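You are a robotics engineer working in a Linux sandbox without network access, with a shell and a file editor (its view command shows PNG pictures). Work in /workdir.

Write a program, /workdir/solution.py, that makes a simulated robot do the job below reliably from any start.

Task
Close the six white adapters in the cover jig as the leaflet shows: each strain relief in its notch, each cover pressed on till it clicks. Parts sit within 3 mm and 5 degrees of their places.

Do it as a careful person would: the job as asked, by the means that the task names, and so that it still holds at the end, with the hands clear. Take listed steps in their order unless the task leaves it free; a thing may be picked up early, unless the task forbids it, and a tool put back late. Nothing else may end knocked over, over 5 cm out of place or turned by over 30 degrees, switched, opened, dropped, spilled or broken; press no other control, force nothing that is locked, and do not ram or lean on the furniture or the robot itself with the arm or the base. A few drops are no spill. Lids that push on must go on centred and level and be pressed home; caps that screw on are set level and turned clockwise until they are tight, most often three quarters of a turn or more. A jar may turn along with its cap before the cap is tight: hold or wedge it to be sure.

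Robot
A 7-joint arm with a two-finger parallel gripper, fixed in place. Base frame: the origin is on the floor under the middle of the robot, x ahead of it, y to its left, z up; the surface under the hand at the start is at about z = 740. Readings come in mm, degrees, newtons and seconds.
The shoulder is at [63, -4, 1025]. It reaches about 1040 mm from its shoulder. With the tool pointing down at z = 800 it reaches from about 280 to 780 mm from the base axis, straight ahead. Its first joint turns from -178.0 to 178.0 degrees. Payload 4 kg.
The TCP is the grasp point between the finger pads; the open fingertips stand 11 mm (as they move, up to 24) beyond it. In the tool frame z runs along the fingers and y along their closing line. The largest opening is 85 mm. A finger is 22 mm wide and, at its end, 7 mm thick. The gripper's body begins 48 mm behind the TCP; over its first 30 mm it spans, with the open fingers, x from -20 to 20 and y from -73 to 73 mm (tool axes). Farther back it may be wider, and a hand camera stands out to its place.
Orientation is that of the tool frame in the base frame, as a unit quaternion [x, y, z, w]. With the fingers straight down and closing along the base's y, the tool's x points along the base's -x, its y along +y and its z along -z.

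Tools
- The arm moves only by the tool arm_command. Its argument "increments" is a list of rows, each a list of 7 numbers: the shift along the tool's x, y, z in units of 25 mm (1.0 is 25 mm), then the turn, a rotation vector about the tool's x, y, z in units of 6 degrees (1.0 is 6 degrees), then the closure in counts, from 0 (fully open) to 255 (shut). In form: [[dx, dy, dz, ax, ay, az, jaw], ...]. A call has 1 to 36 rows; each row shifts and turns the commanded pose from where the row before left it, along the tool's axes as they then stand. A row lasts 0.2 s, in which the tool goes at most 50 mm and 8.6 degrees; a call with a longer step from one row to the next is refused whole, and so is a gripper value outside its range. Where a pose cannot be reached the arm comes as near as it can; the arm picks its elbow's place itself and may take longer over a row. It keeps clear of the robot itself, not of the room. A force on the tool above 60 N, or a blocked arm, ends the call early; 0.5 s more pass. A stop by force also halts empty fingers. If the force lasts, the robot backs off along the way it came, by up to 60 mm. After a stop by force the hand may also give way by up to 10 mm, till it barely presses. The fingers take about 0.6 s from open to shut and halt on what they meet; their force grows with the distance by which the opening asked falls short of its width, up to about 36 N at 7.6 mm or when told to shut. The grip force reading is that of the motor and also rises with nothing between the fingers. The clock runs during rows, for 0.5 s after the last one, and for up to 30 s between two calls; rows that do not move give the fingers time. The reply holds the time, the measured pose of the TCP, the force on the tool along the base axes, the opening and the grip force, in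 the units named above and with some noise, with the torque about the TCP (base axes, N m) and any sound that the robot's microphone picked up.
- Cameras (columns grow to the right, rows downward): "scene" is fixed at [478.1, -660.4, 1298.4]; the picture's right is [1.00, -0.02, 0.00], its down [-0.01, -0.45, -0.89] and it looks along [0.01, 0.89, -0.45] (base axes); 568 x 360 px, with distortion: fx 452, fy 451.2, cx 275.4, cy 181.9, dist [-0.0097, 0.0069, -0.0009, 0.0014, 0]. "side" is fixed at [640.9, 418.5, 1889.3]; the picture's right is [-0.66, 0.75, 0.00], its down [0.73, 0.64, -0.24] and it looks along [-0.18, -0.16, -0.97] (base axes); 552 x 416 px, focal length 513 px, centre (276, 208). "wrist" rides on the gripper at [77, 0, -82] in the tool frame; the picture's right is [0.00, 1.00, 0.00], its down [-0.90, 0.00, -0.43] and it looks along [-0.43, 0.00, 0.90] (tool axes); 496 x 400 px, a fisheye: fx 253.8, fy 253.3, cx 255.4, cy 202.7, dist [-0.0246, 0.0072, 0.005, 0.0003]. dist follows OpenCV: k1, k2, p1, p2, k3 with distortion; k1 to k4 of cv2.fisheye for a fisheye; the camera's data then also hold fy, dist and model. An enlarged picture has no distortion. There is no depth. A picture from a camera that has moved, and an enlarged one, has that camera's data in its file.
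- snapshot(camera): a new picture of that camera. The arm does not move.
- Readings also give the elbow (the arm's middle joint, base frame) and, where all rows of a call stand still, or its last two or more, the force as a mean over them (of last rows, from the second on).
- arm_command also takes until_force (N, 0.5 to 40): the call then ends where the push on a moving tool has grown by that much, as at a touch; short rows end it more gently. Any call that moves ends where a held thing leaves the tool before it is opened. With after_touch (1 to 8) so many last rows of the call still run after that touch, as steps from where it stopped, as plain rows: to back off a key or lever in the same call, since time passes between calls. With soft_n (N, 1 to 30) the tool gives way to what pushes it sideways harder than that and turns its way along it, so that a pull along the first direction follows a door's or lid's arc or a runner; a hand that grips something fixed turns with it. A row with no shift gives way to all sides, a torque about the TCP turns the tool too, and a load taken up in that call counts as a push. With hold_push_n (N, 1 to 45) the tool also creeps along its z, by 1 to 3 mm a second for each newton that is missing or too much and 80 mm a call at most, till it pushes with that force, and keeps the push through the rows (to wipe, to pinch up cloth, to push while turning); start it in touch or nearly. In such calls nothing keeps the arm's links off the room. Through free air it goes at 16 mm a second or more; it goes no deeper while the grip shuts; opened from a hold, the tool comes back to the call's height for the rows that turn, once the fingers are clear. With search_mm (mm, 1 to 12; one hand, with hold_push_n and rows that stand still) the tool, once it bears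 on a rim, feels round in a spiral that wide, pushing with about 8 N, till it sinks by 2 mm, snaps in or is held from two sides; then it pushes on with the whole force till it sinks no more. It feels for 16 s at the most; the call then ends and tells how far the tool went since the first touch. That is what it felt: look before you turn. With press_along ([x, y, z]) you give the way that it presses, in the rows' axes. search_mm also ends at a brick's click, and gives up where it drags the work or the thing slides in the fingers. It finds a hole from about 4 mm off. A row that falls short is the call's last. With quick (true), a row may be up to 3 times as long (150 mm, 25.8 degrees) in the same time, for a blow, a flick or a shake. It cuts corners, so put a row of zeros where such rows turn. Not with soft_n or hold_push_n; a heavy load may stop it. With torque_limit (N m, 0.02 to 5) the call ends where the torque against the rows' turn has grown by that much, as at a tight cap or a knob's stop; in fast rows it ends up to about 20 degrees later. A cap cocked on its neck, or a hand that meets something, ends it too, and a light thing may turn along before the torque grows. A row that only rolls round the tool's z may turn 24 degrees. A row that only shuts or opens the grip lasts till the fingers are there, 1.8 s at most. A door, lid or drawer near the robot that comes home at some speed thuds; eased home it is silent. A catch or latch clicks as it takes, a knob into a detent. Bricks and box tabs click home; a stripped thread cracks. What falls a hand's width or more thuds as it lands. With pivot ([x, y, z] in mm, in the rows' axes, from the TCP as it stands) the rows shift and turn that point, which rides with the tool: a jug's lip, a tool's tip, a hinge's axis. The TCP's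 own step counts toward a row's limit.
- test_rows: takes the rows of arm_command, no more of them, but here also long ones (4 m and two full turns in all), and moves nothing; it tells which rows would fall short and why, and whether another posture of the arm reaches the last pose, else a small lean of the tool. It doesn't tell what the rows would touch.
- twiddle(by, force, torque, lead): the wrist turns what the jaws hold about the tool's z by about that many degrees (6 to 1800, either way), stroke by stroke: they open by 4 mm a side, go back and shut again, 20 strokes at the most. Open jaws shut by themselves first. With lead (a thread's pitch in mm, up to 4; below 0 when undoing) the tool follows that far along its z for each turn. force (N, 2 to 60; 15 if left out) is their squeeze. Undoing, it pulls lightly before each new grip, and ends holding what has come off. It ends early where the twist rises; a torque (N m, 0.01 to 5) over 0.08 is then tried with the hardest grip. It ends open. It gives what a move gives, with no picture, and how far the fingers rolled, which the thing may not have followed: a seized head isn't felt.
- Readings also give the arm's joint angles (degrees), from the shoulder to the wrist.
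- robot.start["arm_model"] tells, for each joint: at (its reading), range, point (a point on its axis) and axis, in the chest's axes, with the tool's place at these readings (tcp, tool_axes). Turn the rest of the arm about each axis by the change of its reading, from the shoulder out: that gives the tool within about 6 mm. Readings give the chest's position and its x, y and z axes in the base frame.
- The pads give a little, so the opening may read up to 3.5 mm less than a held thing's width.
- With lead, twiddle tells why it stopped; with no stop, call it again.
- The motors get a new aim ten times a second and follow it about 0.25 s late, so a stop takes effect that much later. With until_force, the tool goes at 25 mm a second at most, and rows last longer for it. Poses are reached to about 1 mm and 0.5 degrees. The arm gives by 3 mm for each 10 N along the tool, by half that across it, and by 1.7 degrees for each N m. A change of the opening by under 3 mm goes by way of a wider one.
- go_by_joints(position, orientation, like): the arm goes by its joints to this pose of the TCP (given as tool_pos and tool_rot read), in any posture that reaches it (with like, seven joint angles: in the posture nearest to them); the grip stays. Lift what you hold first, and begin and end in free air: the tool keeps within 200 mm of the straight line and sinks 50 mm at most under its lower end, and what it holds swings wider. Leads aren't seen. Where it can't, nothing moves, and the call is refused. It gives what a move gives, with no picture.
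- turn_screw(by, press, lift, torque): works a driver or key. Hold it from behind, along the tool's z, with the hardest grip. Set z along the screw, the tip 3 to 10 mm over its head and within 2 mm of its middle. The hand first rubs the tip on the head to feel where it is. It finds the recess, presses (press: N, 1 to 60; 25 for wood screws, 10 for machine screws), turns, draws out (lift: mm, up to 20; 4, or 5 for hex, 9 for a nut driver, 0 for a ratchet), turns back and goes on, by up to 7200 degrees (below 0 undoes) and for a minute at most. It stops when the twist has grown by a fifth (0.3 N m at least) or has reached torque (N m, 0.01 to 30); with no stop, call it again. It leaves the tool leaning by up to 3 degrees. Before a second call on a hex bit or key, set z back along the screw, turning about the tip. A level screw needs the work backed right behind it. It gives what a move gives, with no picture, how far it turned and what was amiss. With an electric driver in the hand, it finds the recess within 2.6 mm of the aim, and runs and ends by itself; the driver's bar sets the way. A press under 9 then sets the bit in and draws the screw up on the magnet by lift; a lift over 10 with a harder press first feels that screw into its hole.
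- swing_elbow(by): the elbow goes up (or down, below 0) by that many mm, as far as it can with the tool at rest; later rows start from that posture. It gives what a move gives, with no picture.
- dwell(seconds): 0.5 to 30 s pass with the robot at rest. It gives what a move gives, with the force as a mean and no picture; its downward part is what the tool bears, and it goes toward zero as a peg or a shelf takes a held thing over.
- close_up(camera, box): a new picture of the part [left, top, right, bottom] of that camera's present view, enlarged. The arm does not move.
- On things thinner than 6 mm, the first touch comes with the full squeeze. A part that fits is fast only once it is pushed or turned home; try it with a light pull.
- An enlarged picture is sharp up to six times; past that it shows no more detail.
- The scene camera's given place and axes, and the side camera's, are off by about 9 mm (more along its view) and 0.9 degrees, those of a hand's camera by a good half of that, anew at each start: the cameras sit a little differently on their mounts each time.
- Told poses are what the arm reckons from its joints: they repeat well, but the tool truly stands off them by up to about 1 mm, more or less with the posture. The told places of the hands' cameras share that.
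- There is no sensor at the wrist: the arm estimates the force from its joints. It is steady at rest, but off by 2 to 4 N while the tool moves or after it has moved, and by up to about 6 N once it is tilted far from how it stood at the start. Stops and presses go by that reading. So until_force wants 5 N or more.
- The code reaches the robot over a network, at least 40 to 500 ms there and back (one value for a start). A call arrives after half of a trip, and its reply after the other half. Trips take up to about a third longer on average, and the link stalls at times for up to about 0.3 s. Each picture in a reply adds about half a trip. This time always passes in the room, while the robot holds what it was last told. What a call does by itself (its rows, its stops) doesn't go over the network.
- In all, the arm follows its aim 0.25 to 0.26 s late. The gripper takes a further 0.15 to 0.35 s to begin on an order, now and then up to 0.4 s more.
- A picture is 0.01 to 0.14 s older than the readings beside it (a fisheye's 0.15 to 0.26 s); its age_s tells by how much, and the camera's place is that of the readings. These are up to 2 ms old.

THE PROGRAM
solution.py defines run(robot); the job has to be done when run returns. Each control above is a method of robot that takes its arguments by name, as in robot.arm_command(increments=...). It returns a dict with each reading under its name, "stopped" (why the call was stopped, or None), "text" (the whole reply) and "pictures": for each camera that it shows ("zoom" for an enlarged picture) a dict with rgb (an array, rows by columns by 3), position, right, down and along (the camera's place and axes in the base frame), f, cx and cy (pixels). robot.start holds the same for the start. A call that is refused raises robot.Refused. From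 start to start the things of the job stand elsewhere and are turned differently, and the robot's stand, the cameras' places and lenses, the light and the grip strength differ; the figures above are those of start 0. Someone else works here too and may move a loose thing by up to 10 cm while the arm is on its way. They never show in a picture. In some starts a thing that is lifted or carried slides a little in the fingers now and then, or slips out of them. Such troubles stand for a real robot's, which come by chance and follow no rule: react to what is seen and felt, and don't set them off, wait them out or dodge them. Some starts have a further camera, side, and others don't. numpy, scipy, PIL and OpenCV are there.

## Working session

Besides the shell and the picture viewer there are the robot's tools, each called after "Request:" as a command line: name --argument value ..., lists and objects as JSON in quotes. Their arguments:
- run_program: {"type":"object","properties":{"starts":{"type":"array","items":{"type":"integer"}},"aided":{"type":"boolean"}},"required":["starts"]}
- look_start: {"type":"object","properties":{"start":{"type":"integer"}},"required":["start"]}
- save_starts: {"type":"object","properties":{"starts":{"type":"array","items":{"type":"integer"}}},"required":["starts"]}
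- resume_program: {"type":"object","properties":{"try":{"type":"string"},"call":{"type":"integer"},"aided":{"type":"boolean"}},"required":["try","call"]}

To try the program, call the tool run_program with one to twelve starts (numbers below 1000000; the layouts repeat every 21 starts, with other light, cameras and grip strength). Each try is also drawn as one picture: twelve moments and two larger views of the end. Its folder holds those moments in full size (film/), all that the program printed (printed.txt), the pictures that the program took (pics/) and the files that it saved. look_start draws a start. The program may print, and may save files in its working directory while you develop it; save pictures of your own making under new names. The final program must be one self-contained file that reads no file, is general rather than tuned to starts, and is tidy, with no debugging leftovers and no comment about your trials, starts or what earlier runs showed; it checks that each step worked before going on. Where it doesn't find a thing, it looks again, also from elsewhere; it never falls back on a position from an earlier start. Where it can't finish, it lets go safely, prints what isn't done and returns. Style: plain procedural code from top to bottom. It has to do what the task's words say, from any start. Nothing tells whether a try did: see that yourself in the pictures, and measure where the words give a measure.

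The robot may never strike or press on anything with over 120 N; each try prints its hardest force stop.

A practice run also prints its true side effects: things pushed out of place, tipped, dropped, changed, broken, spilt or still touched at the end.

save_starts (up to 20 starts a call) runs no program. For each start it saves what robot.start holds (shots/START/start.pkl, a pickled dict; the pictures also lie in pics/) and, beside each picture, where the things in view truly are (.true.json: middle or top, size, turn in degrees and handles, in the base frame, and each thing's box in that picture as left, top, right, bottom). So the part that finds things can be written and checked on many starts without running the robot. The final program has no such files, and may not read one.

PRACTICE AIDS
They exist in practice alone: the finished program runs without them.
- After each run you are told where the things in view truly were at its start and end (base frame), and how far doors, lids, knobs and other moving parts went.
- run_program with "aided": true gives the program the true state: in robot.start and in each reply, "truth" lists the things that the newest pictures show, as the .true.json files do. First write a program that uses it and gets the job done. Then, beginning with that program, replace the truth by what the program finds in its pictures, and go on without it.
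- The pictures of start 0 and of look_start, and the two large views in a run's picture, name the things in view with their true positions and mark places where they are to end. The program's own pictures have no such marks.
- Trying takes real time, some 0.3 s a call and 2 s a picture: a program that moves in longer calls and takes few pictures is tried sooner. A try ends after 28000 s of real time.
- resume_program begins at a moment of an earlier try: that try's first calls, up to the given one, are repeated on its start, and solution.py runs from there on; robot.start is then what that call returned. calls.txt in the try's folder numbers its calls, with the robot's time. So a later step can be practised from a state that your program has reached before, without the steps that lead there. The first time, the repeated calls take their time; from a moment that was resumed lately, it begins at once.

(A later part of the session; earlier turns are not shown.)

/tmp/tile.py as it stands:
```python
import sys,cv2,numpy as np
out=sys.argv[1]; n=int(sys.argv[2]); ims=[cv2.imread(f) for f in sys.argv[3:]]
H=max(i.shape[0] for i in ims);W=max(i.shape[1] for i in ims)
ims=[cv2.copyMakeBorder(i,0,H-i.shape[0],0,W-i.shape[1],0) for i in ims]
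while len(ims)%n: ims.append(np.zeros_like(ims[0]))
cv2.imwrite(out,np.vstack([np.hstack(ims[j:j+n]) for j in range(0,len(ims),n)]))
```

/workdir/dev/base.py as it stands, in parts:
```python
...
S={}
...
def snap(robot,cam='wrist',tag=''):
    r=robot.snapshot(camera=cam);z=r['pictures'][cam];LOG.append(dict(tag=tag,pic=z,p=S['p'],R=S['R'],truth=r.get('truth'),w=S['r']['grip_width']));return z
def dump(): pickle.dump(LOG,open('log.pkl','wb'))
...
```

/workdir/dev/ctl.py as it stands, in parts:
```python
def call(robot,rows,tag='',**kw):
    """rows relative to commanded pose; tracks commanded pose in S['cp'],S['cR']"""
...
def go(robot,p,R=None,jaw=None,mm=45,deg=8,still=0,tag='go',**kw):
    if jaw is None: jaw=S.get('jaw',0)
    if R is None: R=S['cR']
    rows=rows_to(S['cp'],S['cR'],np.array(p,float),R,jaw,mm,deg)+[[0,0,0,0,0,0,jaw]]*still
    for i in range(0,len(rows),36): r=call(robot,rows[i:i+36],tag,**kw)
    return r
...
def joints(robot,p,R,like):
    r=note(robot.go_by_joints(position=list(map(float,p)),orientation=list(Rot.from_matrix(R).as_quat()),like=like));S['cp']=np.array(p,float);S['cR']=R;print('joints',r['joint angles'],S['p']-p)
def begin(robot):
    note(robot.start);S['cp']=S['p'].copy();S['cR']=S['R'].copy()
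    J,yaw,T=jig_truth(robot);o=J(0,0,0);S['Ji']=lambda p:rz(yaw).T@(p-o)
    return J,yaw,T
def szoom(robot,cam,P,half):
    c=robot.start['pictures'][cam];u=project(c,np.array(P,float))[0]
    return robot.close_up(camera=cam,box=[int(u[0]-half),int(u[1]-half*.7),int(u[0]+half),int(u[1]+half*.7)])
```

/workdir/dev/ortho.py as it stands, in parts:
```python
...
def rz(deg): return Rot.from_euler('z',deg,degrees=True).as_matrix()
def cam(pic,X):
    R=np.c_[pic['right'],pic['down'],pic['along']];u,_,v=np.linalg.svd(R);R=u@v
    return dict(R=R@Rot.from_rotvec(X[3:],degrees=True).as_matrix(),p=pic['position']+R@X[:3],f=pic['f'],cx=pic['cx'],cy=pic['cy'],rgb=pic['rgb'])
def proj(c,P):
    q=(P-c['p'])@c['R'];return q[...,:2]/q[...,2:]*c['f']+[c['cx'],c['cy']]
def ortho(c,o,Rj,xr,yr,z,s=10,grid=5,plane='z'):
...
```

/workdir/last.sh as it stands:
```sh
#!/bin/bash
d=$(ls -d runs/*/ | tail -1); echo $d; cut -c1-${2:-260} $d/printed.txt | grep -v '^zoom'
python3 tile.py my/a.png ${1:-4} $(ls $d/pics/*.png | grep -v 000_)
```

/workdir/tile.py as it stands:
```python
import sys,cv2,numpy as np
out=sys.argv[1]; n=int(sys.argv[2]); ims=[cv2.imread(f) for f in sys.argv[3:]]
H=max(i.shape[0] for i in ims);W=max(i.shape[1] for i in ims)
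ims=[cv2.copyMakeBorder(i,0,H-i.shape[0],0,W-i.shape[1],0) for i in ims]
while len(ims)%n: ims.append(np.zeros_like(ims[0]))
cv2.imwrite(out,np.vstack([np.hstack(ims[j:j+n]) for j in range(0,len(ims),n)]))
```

Request:
resume_program --try "runs/008_start1" --call 24 --aided true

```text
start 1: the program ran to its end; ended at 94 s after 40 calls; force stops 0; side effects: none; picture: runs/009_start1/film.png
truly, at the start (base frame, mm): open white adapter middle [260.0, 535.0, 764.0], turned -45.0 degrees; open white adapter middle [320.0, 474.0, 764.0], turned -45.0 degrees; open white adapter middle [381.0, 414.0, 764.0], turned -45.0 degrees; open white adapter middle [442.0, 353.0, 764.0], turned -45.0 degrees; open white adapter middle [503.0, 292.0, 764.0], turned -45.0 degrees; open white adapter middle [564.0, 231.0, 764.0], turned -45.0 degrees; white strain relief middle [212.0, 472.0, 753.0], turned -57.0 degrees; white strain relief middle [276.0, 407.0, 753.0], turned -35.0 degrees; white strain relief middle [334.0, 350.0, 753.0], turned -53.0 degrees; white strain relief middle [399.0, 285.0, 753.0], turned -31.0 degrees; white strain relief middle [455.0, 228.0, 753.0], turned -55.0 degrees; white strain relief middle [520.0, 164.0, 753.0], turned -36.0 degrees; white adapter cover middle [52.0, 554.0, 749.0], turned 23.0 degrees; white adapter cover middle [151.0, 629.0, 749.0], turned 41.0 degrees; white adapter cover middle [266.0, 717.0, 749.0], turned -177.0 degrees; white adapter cover middle [608.0, 117.0, 749.0], turned -55.0 degrees
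truly, at the end (base frame, mm): open white adapter middle [260.0, 535.0, 764.0], turned -45.0 degrees; open white adapter middle [320.0, 474.0, 764.0], turned -45.0 degrees; open white adapter middle [381.0, 414.0, 764.0], turned -45.0 degrees; open white adapter middle [442.0, 354.0, 764.0], turned -45.0 degrees; open white adapter middle [503.0, 292.0, 764.0], turned -45.0 degrees; open white adapter middle [564.0, 231.0, 764.0], turned -45.0 degrees; white strain relief middle [212.0, 472.0, 753.0], turned -57.0 degrees; white strain relief middle [276.0, 407.0, 753.0], turned -35.0 degrees; white strain relief middle [334.0, 350.0, 753.0], turned -53.0 degrees; white strain relief middle [412.0, 302.0, 765.0], turned -45.0 degrees; white strain relief middle [455.0, 228.0, 753.0], turned -55.0 degrees; white strain relief middle [520.0, 164.0, 753.0], turned -36.0 degrees; white adapter cover middle [52.0, 554.0, 749.0], turned 23.0 degrees; white adapter cover middle [151.0, 629.0, 749.0], turned 41.0 degrees; white adapter cover middle [266.0, 717.0, 749.0], turned -177.0 degrees; white adapter cover middle [442.0, 354.0, 776.0], turned -45.0 degrees
 -0.14 -0.02] F [0.27, 0.56, 0.69] M [-0.22, -0.06, 0.03] w 78.3 0.1 []
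grip pj [326.54 -49.73 764.4 ] err [-0.6  0.1  0.4] [-0.07 -0.14 -0.02] F [0.47, 0.56, 1.61] M [0.06, 0.14, -0.13] w 57.9 32.8 []
zoom held [116, 120, 396, 400] 296.4
go pj [326.82 -50.44 849.2 ] err [-0.9 -0.6 -0.8] [-0.25  0.04 -0.02] F [0.0, 1.6, -0.6] M [-0.21, 0.01, -0.03] w 57.9 32.8 []
go pj [ 4.207e+01 -1.700e-01  8.494e+02] err [-0.1  0.1 -0.6] [-0.26  0.02  0.23] F [0.5, 0.9, -0.1] M [-0.22, 0.13, 0.0] w 57.9 33.1 []
go pj [4.214e+01 3.300e-01 8.096e+02] err [ 0.3  0.4 -0.4] [-0.19  0.17  0.23] F [-0.13, 0.46, 0.2] M [-0.03, -0.01, 0.04] w 57.9 32.5 []
zoom over [117, 120, 397, 400] 296.3
go pj [4.221e+01 1.200e-01 7.955e+02] err [0.2 0.2 0. ] [-0.19  0.17  0.23] F [0.2, 0.3, -1.6] M [-0.05, 0.17, 0.04] w 57.9 32.7 ['heard: snap', "stopped in row 18: the force on the tool changed by as much as was asked; the commanded pose now lies on the row's line, as far along as the tool got"]
push pj [4.228e+01 3.300e-01 7.952e+02] err [0.4 0.3 2.2] [-0.13  0.32  0.23] F [-0.81, -0.88, 2.66] M [0.0, 0.1, -0.11] w 57.9 32.6 []
push pj [4.221e+01 4.000e-01 7.952e+02] err [0.4 0.4 4.7] [-0.13  0.32  0.23] F [-1.67, -1.67, 6.61] M [0.01, 0.11, -0.19] w 57.9 32.8 []
push pj [4.221e+01 5.400e-01 7.952e+02] err [0.5 0.5 7.2] [-0.13  0.32  0.23] F [-3.09, -3.04, 11.96] M [0.02, 0.15, -0.17] w 57.9 32.9 []
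push pj [4.221e+01 5.400e-01 7.952e+02] err [0.5 0.5 9.7] [-0.13  0.32  0.23] F [-4.04, -3.91, 15.57] M [0.0, 0.17, -0.13] w 57.9 32.6 []
push pj [4.221e+01 5.400e-01 7.952e+02] err [ 0.5  0.5 12.2] [-0.13  0.32  0.33] F [-5.19, -5.11, 20.84] M [0.01, 0.27, -0.14] w 57.9 33.0 []
push pj [4.221e+01 5.400e-01 7.952e+02] err [ 0.5  0.5 14.7] [-0.13  0.32  0.33] F [-6.14, -5.94, 24.54] M [-0.01, 0.33, -0.21] w 57.9 33.0 []
push pj [4.214e+01 6.100e-01 7.951e+02] err [ 0.5  0.6 17.1] [-0.13  0.32  0.33] F [-7.61, -7.28, 30.1] M [-0.08, 0.26, -0.22] w 57.9 33.0 []
push pj [4.228e+01 6.100e-01 7.945e+02] err [ 0.6  0.5 19. ] [-0.22  0.53  0.33] F [-8.77, -8.16, 32.56] M [-0.02, 0.18, -0.16] w 57.9 32.7 []
go pj [ 42.36   0.82 795.  ] err [0.2 0.1 0.5] [-0.04  0.11  0.33] F [-0.36, 0.09, 0.06] M [0.06, -0.1, 0.12] w 57.9 32.6 []
grip pj [4.228e+01 7.500e-01 7.948e+02] err [0.1 0.1 0.3] [-0.04  0.11  0.33] F [-0.36, 0.11, -0.78] M [0.05, 0.11, -0.09] w 72.0 0.1 []
go pj [ 4.257e+01 -9.000e-02  8.506e+02] err [-0.4  0.2  0.6] [-0.04  0.11  0.33] F [0.16, 0.49, -1.54] M [-0.24, 0.23, -0.13] w 72.0 0.1 []
```

```bash
cd /workdir; ./last.sh 4 | head -14; cat runs/009_start1/calls.txt | sed -n '20,70p' | tr '\n' ';'
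```

```text
runs/009_start1/
dict_keys(['stopped', 'text', 'time', 'tool_pos', 'tool_rot', 'contact_force', 'mean force', 'moment', 'grip_width', 'grasp_force', 'joint angles', 'elbow', "joints allow a turn about the tool's z of", 'chest position', 'chest axes', 'truth', 'pictures', 'arm_
go pj [ 59.04 -54.61 802.  ] err [-0.2  0.2  0. ] [0.   0.   0.33] F [-0.59, -0.92, 0.77] M [0.22, 0.02, 0.08] w 0.0 26.2 []
go pj [ 58.76 -54.33 794.6 ] err [-0.2  0.6  0. ] [0.   0.   0.33] F [-0.4, -0.1, 1.4] M [0.12, -0.07, 0.04] w 0.0 23.2 ["stopped in row 12: the force on the tool changed by as much as was asked; the commanded pose now lies on the row's line, as far along as t
push pj [ 58.76 -54.05 794.4 ] err [0.  0.8 2.8] [-0.04  0.11  0.33] F [-1.5, -1.12, 6.27] M [0.12, -0.09, 0.02] w 0.0 23.0 []
push pj [ 58.9  -53.76 794.2 ] err [0.3 0.9 5.6] [-0.03  0.36  0.33] F [-1.61, -0.66, 11.46] M [0.1, -0.1, 0.04] w 0.0 23.1 []
push pj [ 59.04 -53.62 793.9 ] err [0.5 0.9 8.3] [-0.03  0.36  0.33] F [-3.14, -1.89, 17.57] M [0.04, -0.11, -0.03] w 0.0 23.2 []
push pj [ 59.11 -53.41 793.7 ] err [ 0.7  1.  11.1] [0.04 0.51 0.33] F [-4.07, -2.49, 21.78] M [0.05, -0.05, 0.0] w 0.0 23.3 []
go pj [ 59.54 -54.68 814.2 ] err [ 0.1 -0.2 -0.8] [0.   0.   0.33] F [-1.77, -0.11, -1.11] M [0.07, -0.19, -0.14] w 0.0 26.5 []
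go pj [ 59.33 -54.33 860.  ] err [0.2 0.2 0. ] [0.06 0.15 0.33] F [-0.3, -0.8, -0.2] M [0.15, 0.03, 0.05] w 0.0 26.7 []
go pj [325.83 -49.88 859.6 ] err [-1.2  0.5 -0.4] [-0.07 -0.14 -0.02] F [-0.3, 0.6, -0.8] M [-0.08, -0.09, 0.06] w 78.3 0.0 []
go pj [327.11 -49.59 800.1 ] err [-0.1 -0.2  0.1] [-0.07 -0.14 -0.02] F [0.44, 1.95, -0.88] M [-0.34, 0.08, -0.01] w 78.3 0.0 []
go pj [326.61 -49.8  763.8 ] err [-0.6  0.  -0.2] [-0.07 -0.14 -0.02] F [0.27, 0.56, 0.69] M [-0.22, -0.06, 0.03] w 78.3 0.1 []
grip pj [326.54 -49.73 764.4 ] err [-0.6  0.1  0.4] [-0.07 -0.14 -0.02] F [0.47, 0.56, 1.61] M [0.06, 0.14, -0.13] w 57.9 32.8 []
20 29.7 s close_up;21 31.7 s arm_command;22 33.3 s arm_command;23 33.5 s close_up;24 35.7 s arm_command;25 36.0 s snapshot;26 36.4 s snapshot;27 38.5 s arm_command;28 41.7 s arm_command;29 43.1 s arm_command;30 44.6 s arm_command;31 46.0 s arm_command;32 47.4 s arm_command;33 50.1 s arm_command;34 50.4 s close_up;35 51.7 s arm_command;36 54.5 s arm_command;37 56.8 s arm_command;38 57.1 s snapshot;39 59.3 s arm_command;40 61.4 s arm_command;41 61.7 s snapshot;42 62.1 s close_up;43 64.0 s arm_command;44 66.2 s arm_command;45 68.2 s arm_command;46 68.5 s snapshot;47 68.8 s close_up;48 69.3 s close_up;49 73.9 s arm_command;50 74.2 s close_up;51 75.8 s arm_command;52 77.3 s arm_command;53 78.7 s arm_command;54 80.1 s arm_command;55 81.5 s arm_command;56 82.9 s arm_command;57 84.3 s arm_command;58 85.7 s arm_command;59 86.0 s close_up;60 88.8 s arm_command;61 90.4 s arm_command;62 92.8 s arm_command;63 93.0 s snapshot;64 93.5 s close_up;
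```

View /workdir/my/a.png

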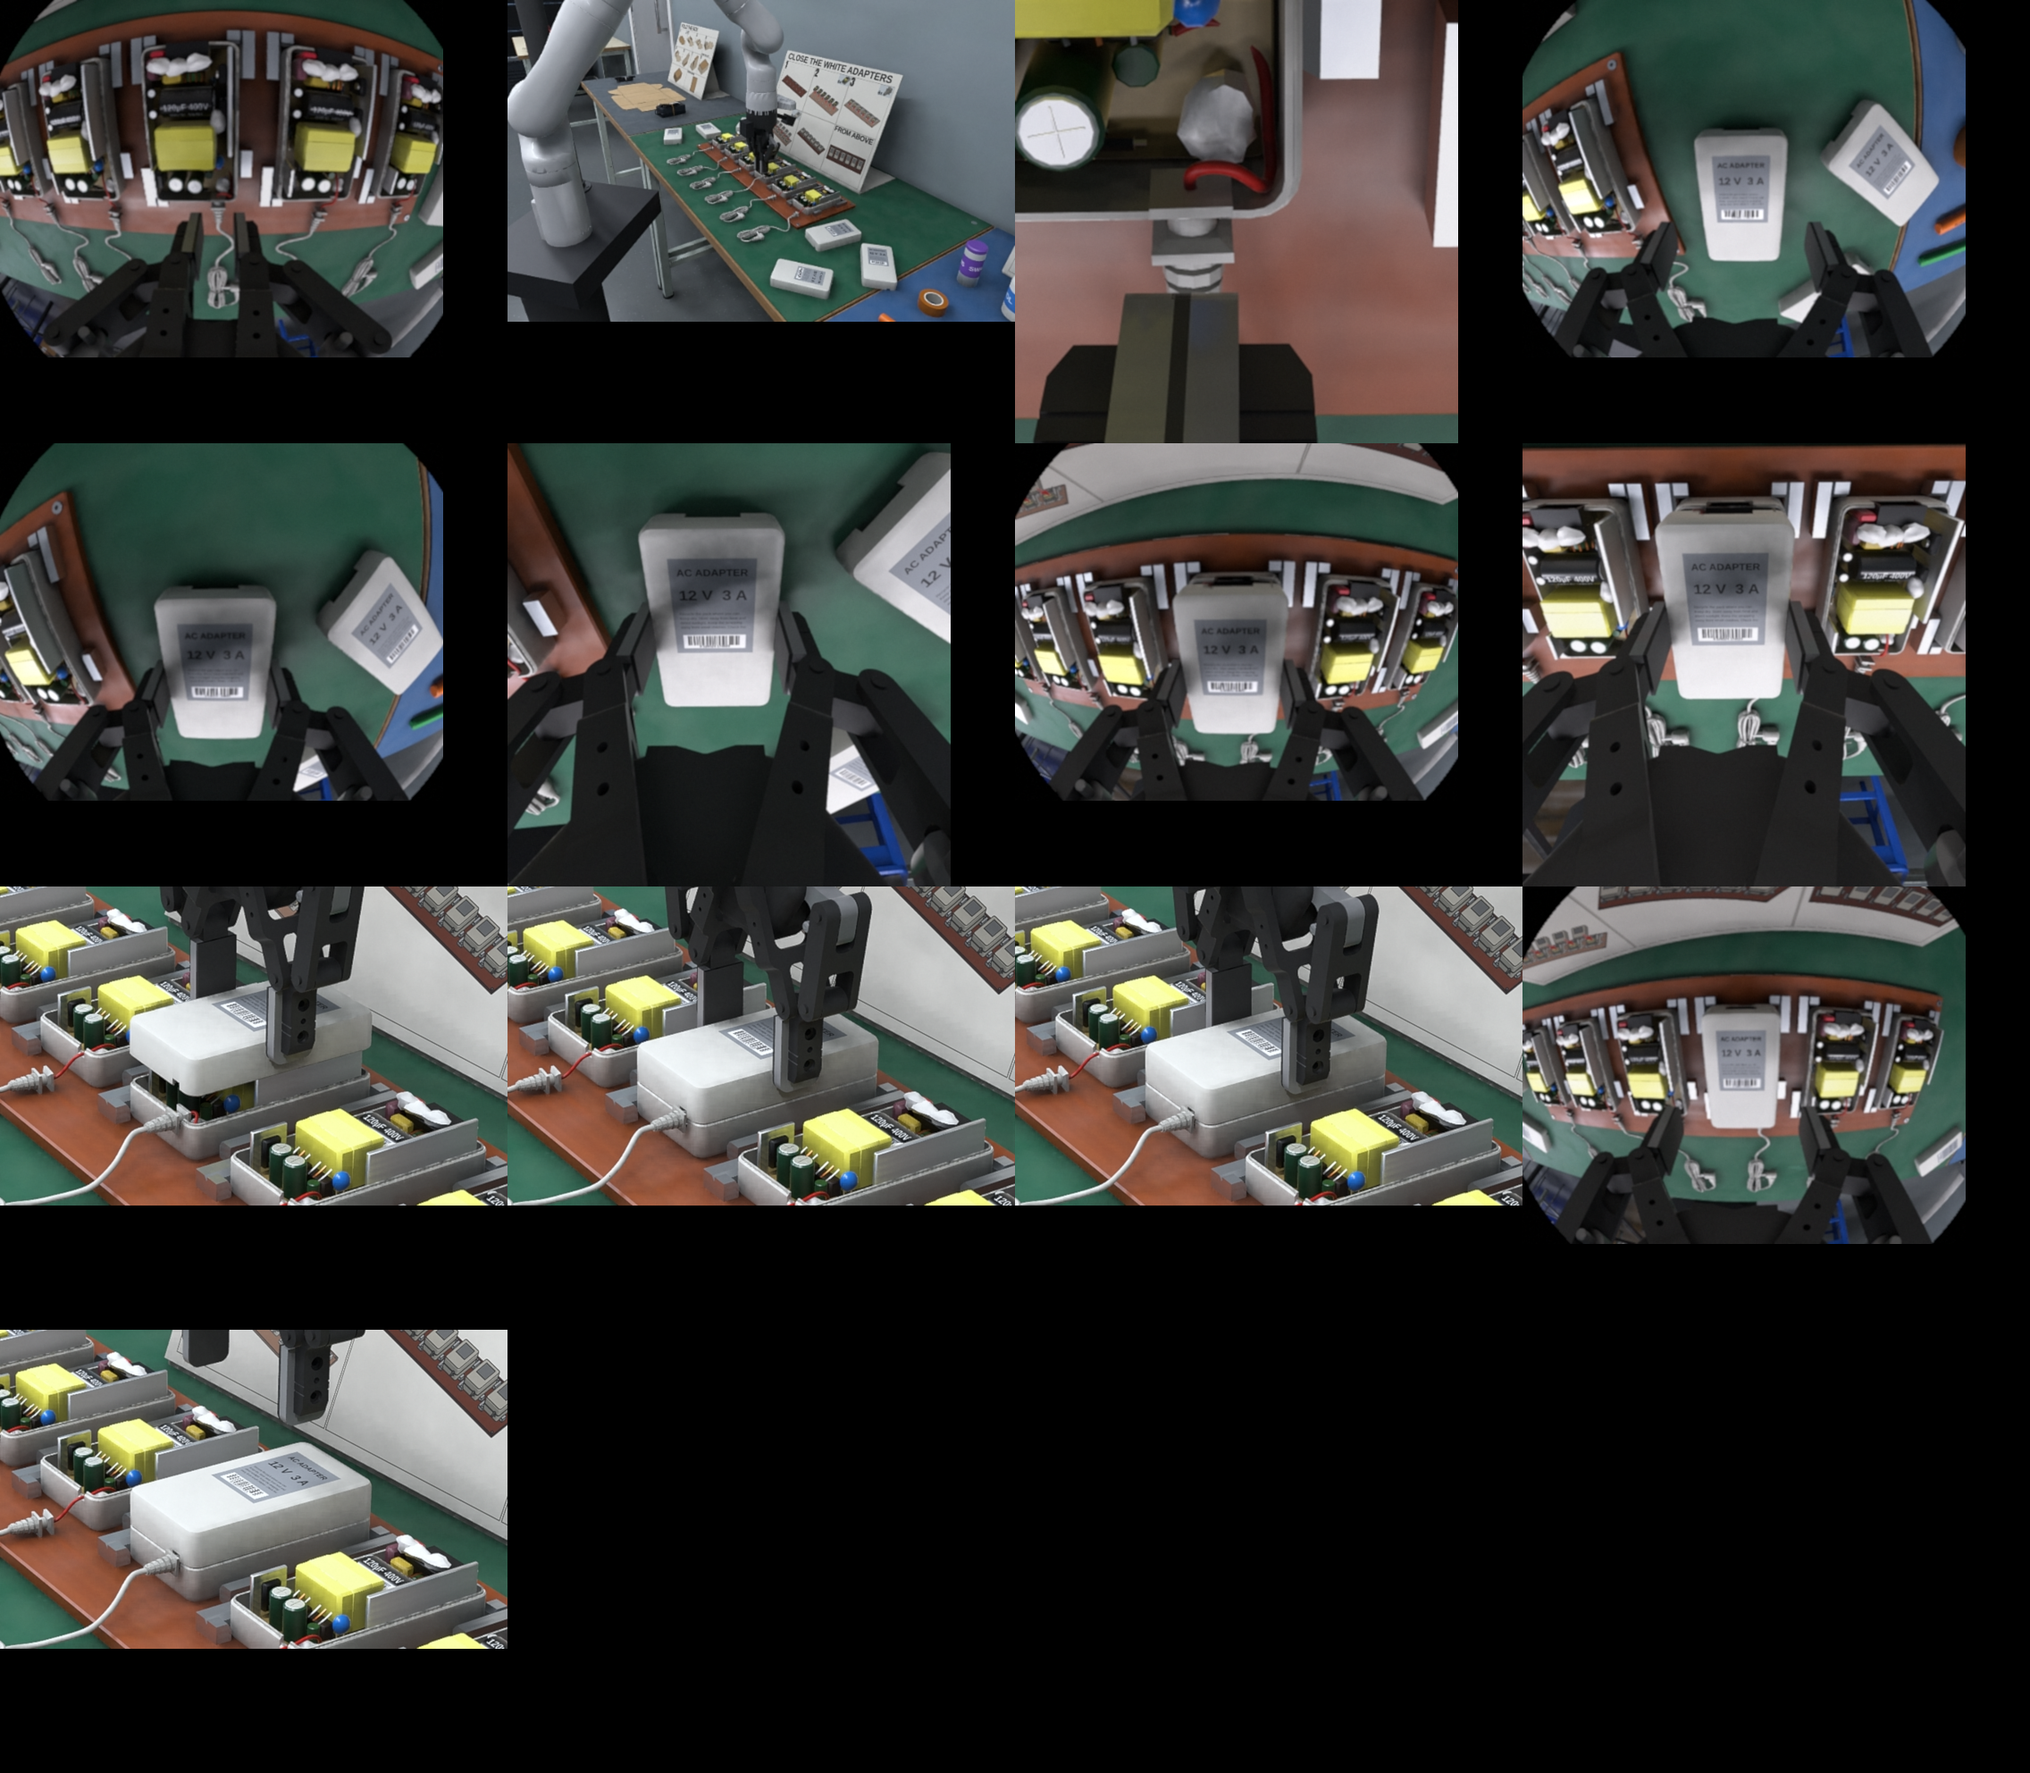

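```bash
cd /workdir; cat > /tmp/m.py <<'E'
import sys;sys.path.insert(0,'dev')
from ortho import *
import json,glob
from scipy.optimize import least_squares
ims=[];out={}
for i in range(20):
    s=pickle.load(open(f'shots/{i}/start.pkl','rb'));T=json.load(open(f'shots/{i}/pics/000_side.true.json'))['things']
    A=[t for t in T if t['name'].startswith('open')];o=np.mean([t['centre'] for t in A],0);o[2]=0;Rj=rz(A[0]['yaw'])
    pic=s['pictures']['side']
    def res(X):
        c=cam(pic,X);r=[]
        for t in T:
            if 'box' not in t or 'strain' in t['name']:continue
            P=np.array([[a,b,d] for a in(-.5,.5) for b in(-.5,.5) for d in(-.5,.5)])*(np.array(t['size'])-[4,4,0])@rz(t['yaw']).T+t['centre']
            u=proj(c,P);b=np.array(t['box']);r+=list((u.min(0)+u.max(0))/2-(b[:2]+b[2:])/2)
        return np.r_[r,X[:3]/10,X[3:]]
    X=least_squares(res,np.zeros(6),loss='soft_l1').x
    c=cam(pic,X);out[i]=(c,o,Rj)
    im=ortho(c,o,Rj,(-600,600),(-280,340),750,s=0.55,grid=100);cv2.putText(im,str(i),(5,45),0,0.9,(0,255,255),2);ims.append(im)
pickle.dump(out,open('my/side.pkl','wb'))
ims.append(ims[0]*0)
cv2.imwrite('my/a.png',np.vstack([np.hstack(ims[j:j+3]) for j in range(0,21,3)]))
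E
python3 /tmp/m.py
```

```text
(no output)
```

View /workdir/my/a.png

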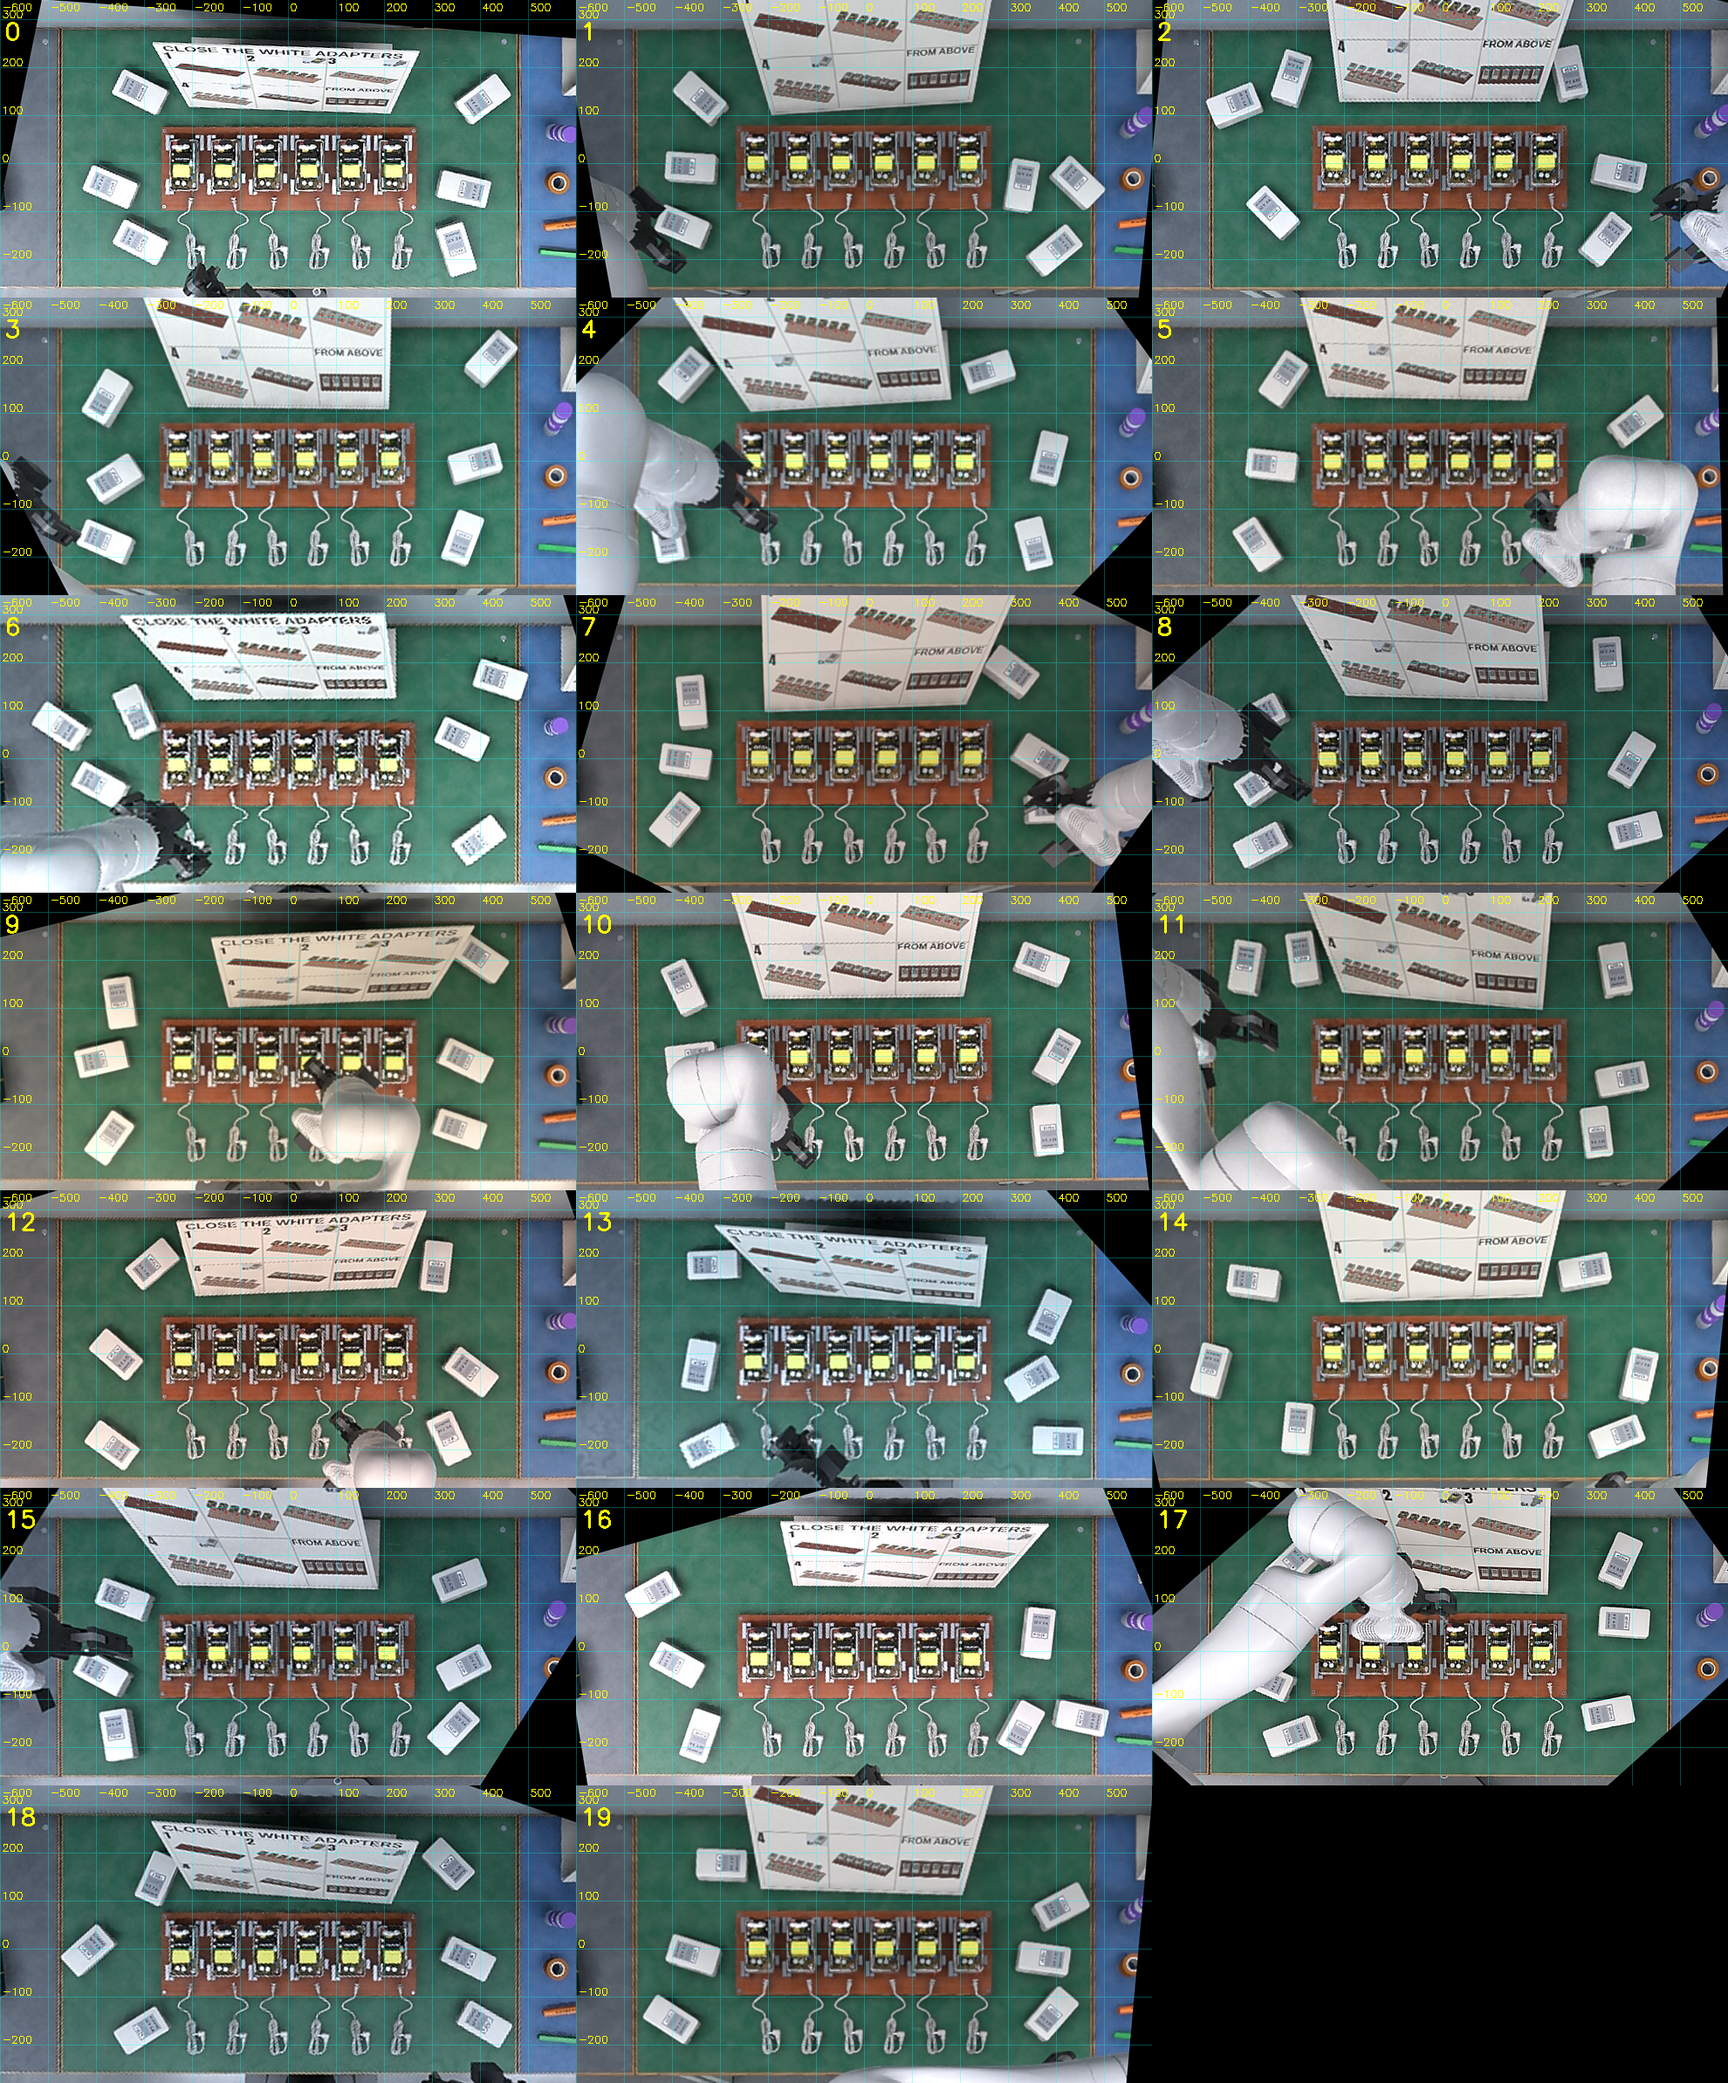

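```bash
cd /workdir; cat > /tmp/m.py <<'E'
import sys;sys.path.insert(0,'dev')
from ortho import *
import json
for i in range(20):
    T=json.load(open(f'shots/{i}/pics/000_side.true.json'))['things']
    A=[t for t in T if t['name'].startswith('open')];o=np.mean([t['centre'] for t in A],0);o[2]=0;Rj=rz(A[0]['yaw'])
    far=max(np.hypot(t['centre'][0]-60,t['centre'][1]) for t in A)
    s=f'{i} adapters<={far:.0f} '
    for t in T:
        if 'cover' not in t['name']:continue
        c=np.array(t['centre'],float);S=np.array([60,0,1025.]);r=np.hypot(*(c-S)[:2])
        if r<728:continue
        ax=rz(t['yaw'])@[0,1,0];rad=(c-S)*[1,1,0]/r
        if ax@rad<0:ax=-ax
        phi=np.degrees(np.arccos(ax@rad));sd=np.cross([0,0,1],ax);sd*=np.sign(sd@rad)
        res=[]
        for off,roll,yawm in((0,0,0),(25,0,0),(25,10,0),(25,0,20),(25,10,20)):
            best=None
            for tilt in range(0,70):
                a,b=np.radians([tilt,roll]);y=np.radians(min(yawm,phi));ax2=ax*np.cos(y)+sd*np.sin(y);sd2=sd*np.cos(y)-ax*np.sin(y)
                z=(np.array([0,0,-1])*np.cos(a)+ax2*np.sin(a))*np.cos(b)+sd2*np.sin(b)
                tip=c-ax*off;tip[2]=744+11*np.sin(a)
                if np.linalg.norm(tip-z*330-S)<732:best=tilt;break
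            res.append(best)
        s+=f'| r{r:.0f} phi{phi:.0f} {res} '
    print(s)
E
python3 /tmp/m.py
```

```text
0 adapters<=641 | r756 phi46 [7, 3, 0, 2, 0] | r853 phi19 [24, 19, 16, 18, 18] 
1 adapters<=571 | r746 phi19 [3, 0, 0, 0, 0] 
2 adapters<=683 | r891 phi78 [None, None, None, None, None] | r881 phi45 [47, 40, 25, 27, 22] | r827 phi26 [20, 15, 10, 14, 13] 
3 adapters<=574 | r736 phi59 [2, 0, 0, 0, 0] | r857 phi10 [23, 19, 17, 18, 19] 
4 adapters<=571 | r799 phi71 [None, None, 4, 20, 5] 
5 adapters<=638 | r838 phi63 [None, None, 21, 26, 14] | r730 phi25 [0, 0, 0, 0, 0] 
6 adapters<=596 | r861 phi71 [None, None, None, 49, 24] 
7 adapters<=596 | r794 phi82 [None, None, 6, 31, 4] 
8 adapters<=596 | r832 phi35 [23, 19, 11, 15, 13] 
9 adapters<=574 | r840 phi86 [None, None, None, None, 36] 
10 adapters<=666 | r840 phi1 [20, 15, 16, 15, 16] | r899 phi85 [None, None, None, None, None] 
11 adapters<=540 | r747 phi21 [4, 0, 0, 0, 0] | r796 phi46 [18, 13, 2, 10, 5] 
12 adapters<=666 | r847 phi68 [None, None, 40, 34, 18] | r868 phi16 [26, 22, 19, 21, 21] 
13 adapters<=574 | r762 phi70 [21, 16, 0, 7, 0] | r729 phi10 [0, 0, 0, 0, 0] 
14 adapters<=666 | r734 phi52 [2, 0, 0, 0, 0] | r846 phi57 [None, None, 19, 25, 15] | r852 phi56 [None, None, 21, 26, 17] 
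15 adapters<=534 | r736 phi32 [2, 0, 0, 0, 0] 
16 adapters<=641 | r779 phi89 [None, None, 0, None, 0] | r750 phi30 [4, 0, 0, 0, 0] 
17 adapters<=563 | r809 phi14 [15, 10, 8, 10, 10] 
18 adapters<=514 
19 adapters<=663 | r853 phi66 [None, None, 40, 34, 19] | r804 phi33 [16, 12, 5, 10, 8] 
```

```bash
cd /workdir; cat > dev/e6.py <<'E'
def run(robot):
    J,yaw,T=begin(robot)
    def cov(): 
        t=[t for t in robot.snapshot(camera='scene')['truth'] if 'cover' in t['name']][-1];print('COVER',t['centre'],t['yaw'],t['tilt']);return np.array(t['centre'],float)
    c=cov();c[2]=0
    h=np.degrees(np.arctan2(c[1],c[0]-60));u=rz(h)[:,0]
    R=far(h,38)
    def tcp(edge,R): return edge-21*R[:,2]+11*R[:,0]
    joints(robot,c-u*200+[0,0,950],far(h,20),[h,30,0,70,0,50,0])
    go(robot,tcp(c+[0,0,790],R),R,jaw=105,still=2);snap(robot)
    go(robot,tcp(c+[0,0,750],R),R,mm=2,until_force=6)
    call(robot,[[*(R.T@[0,0,-3/25]),0,0,0,105]]+[[0,0,0,0,0,0,105]]*2,'press')
    szoom(robot,'scene',c+[0,0,780],60)
    for i in range(3):
        go(robot,S['cp']-u*15,mm=5,still=2);cov()
    go(robot,S['cp']+[0,0,40],mm=10,still=2)
    c=cov();c[2]=0
    R=far(h,44)
    go(robot,tcp(c+u*52+[0,0,790],R),R,still=2)
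    go(robot,tcp(c+u*52+[0,0,747],R),R,mm=4,until_force=6)
    szoom(robot,'scene',c+[0,0,780],60);snap(robot)
    for i in range(3):
        go(robot,S['cp']-u*60,mm=10,still=2);cov()
    szoom(robot,'scene',c+[0,0,780],90)
    go(robot,S['cp']+u*10+[0,0,60],mm=10,still=2)
    dump()
E
cat dev/base.py dev/ctl.py dev/e6.py > solution.py
```

```text
(no output)
```

Request:
run_program --starts '[10]' --aided true

```text
start 10: the program ran to its end; ended at 45 s after 27 calls; force stops 0; side effects: none; picture: runs/010_start10/film.png
truly, at the start (base frame, mm): open white adapter middle [366.0, 571.0, 764.0], turned -45.0 degrees; open white adapter middle [426.0, 510.0, 764.0], turned -45.0 degrees; open white adapter middle [487.0, 449.0, 764.0], turned -45.0 degrees; open white adapter middle [548.0, 388.0, 764.0], turned -45.0 degrees; open white adapter middle [609.0, 327.0, 764.0], turned -45.0 degrees; open white adapter middle [670.0, 267.0, 764.0], turned -45.0 degrees; white strain relief middle [318.0, 507.0, 753.0], turned -57.0 degrees; white strain relief middle [383.0, 442.0, 753.0], turned -35.0 degrees; white strain relief middle [440.0, 385.0, 753.0], turned -53.0 degrees; white strain relief middle [505.0, 320.0, 753.0], turned -31.0 degrees; white strain relief middle [561.0, 264.0, 753.0], turned -55.0 degrees; white strain relief middle [626.0, 199.0, 753.0], turned -36.0 degrees; white adapter cover middle [186.0, 541.0, 749.0], turned -134.0 degrees; white adapter cover middle [262.0, 670.0, 749.0], turned -129.0 degrees; white adapter cover middle [356.0, 786.0, 749.0], turned -20.0 degrees; white adapter cover middle [911.0, 289.0, 749.0], turned 24.0 degrees
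truly, at the end (base frame, mm): open white adapter middle [366.0, 571.0, 764.0], turned -45.0 degrees; open white adapter middle [426.0, 510.0, 764.0], turned -45.0 degrees; open white adapter middle [487.0, 449.0, 764.0], turned -45.0 degrees; open white adapter middle [548.0, 388.0, 764.0], turned -45.0 degrees; open white adapter middle [609.0, 327.0, 764.0], turned -45.0 degrees; open white adapter middle [670.0, 267.0, 764.0], turned -45.0 degrees; white strain relief middle [318.0, 507.0, 753.0], turned -57.0 degrees; white strain relief middle [383.0, 442.0, 753.0], turned -35.0 degrees; white strain relief middle [440.0, 385.0, 753.0], turned -53.0 degrees; white strain relief middle [505.0, 320.0, 753.0], turned -31.0 degrees; white strain relief middle [561.0, 264.0, 753.0], turned -55.0 degrees; white strain relief middle [626.0, 199.0, 753.0], turned -36.0 degrees; white adapter cover middle [186.0, 541.0, 749.0], turned -134.0 degrees; white adapter cover middle [262.0, 670.0, 749.0], turned -129.0 degrees; white adapter cover middle [356.0, 786.0, 749.0], turned -20.0 degrees; white adapter cover middle [763.0, 273.0, 759.0], turned 177.0 degrees
COVER [911.0, 289.0, 749.0] 24.0 0
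joints [20.8, 43.7, 4.8, 62.6, -4.6, 53.8, 2.9] [ 0.17759624 -0.3872793  -0.3       ]
go pj [367.55 182.76 813.1 ] err [-0.2  0.4 -0.2] [-0.04 -0.02  0.12] F [1.43, -0.18, -0.43] M [-0.04, -0.07, 0.14] w 49.9 0.0 []
go pj [367.41 182.48 773.  ] err [-0.5  0.3 -0.3] [ 0.1  -0.01  0.05] F [0.6, -1.0, -0.3] M [0.13, -0.05, 0.35] w 49.9 0.0 []
press pj [367.34 182.41 770.3 ] err [-0.6  0.3 -0. ] [ 0.1  -0.01  0.05] F [0.8, -1.05, -0.33] M [0.07, 0.04, 0.28] w 49.9 0.0 []
go pj [361.19 168.76 770.  ] err [-0.4 -0.2 -0.3] [ 0.1  -0.01  0.05] F [0.58, 0.14, -0.05] M [-0.02, 0.06, 0.21] w 49.9 0.0 []
COVER [847.0, 294.0, 749.0] 21.0 0
go pj [354.76 155.82 772.7 ] err [0.1 0.  2.4] [0.07 0.24 0.02] F [2.85, 0.35, 2.45] M [0.09, 0.26, 0.15] w 50.4 0.4 []
COVER [840.0, 292.0, 749.0] 18.0 0
go pj [348.11 142.25 772.  ] err [ 0.  -0.1  1.7] [0.08 0.1  0.04] F [2.7, -0.3, 2.66] M [-0.03, 0.18, 0.22] w 50.4 0.0 []
COVER [825.0, 287.0, 749.0] 19.0 0
go pj [347.97 141.82 811.  ] err [-0.4 -0.3  0.7] [ 0.1  -0.01  0.05] F [0.5, -0.25, -0.74] M [0.09, 0.05, 0.13] w 50.4 0.0 []
COVER [824.0, 287.0, 749.0] 19.0 0
go pj [330.08 163.81 813.4 ] err [-0.  -0.5  0.7] [-0.02  0.03  0.01] F [1.15, -1.07, -0.06] M [-0.01, 0.25, 0.41] w 49.9 0.0 []
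go pj [329.44 164.31 769.9 ] err [-0.1  0.3  0.2] [-0.02  0.03  0.01] F [1.1, -0.5, -0.6] M [-0.02, 0.09, 0.31] w 49.9 0.0 []
go pj [307.66 117.36 778.5 ] err [8.1 1.8 8.8] [-0.3   1.51  0.42] F [13.67, 4.02, 2.65] M [0.07, -0.26, 0.02] w 49.5 0.0 []
COVER [794.0, 277.0, 750.0] 18.0 1
go pj [290.76  79.67 822.4 ] err [ 0.8 -2.3 52.7] [0.5  7.15 2.07] F [16.02, 2.32, 36.33] M [0.11, -0.06, 0.33] w 49.9 0.1 ['stops so far: 1', 'stopped in row 8: the arm was blocked (hand on something outside); the commanded pose is now the measured one']
COVER [779.0, 272.0, 773.0] 14.0 63
go pj [263.89  27.48 813.5 ] err [ 1.7 -0.9 43.8] [0.33 6.64 1.43] F [0.91, -0.3, -0.27] M [0.04, 0.2, 0.25] w 49.9 0.1 ['stops so far: 1']
COVER [763.0, 273.0, 759.0] 177.0 160
go pj [266.51  29.53 875.3 ] err [-4.5 -4.5 45.6] [0.33 6.64 1.43] F [1.01, -0.46, -0.7] M [0.06, 0.18, 0.34] w 49.9 0.0 ['stops so far: 1']
```

```bash
cd /workdir; ./last.sh 4 | head -8; d=$(ls -d runs/*/ | tail -1); python3 tile.py my/a.png 3 $(ls $d/pics/*.png | grep -v 000_ | grep -v scene)
```

```text
runs/010_start10/
COVER [911.0, 289.0, 749.0] 24.0 0
joints [20.8, 43.7, 4.8, 62.6, -4.6, 53.8, 2.9] [ 0.17759624 -0.3872793  -0.3       ]
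go pj [367.55 182.76 813.1 ] err [-0.2  0.4 -0.2] [-0.04 -0.02  0.12] F [1.43, -0.18, -0.43] M [-0.04, -0.07, 0.14] w 49.9 0.0 []
go pj [367.41 182.48 773.  ] err [-0.5  0.3 -0.3] [ 0.1  -0.01  0.05] F [0.6, -1.0, -0.3] M [0.13, -0.05, 0.35] w 49.9 0.0 []
press pj [367.34 182.41 770.3 ] err [-0.6  0.3 -0. ] [ 0.1  -0.01  0.05] F [0.8, -1.05, -0.33] M [0.07, 0.04, 0.28] w 49.9 0.0 []
go pj [361.19 168.76 770.  ] err [-0.4 -0.2 -0.3] [ 0.1  -0.01  0.05] F [0.58, 0.14, -0.05] M [-0.02, 0.06, 0.21] w 49.9 0.0 []
COVER [847.0, 294.0, 749.0] 21.0 0
```

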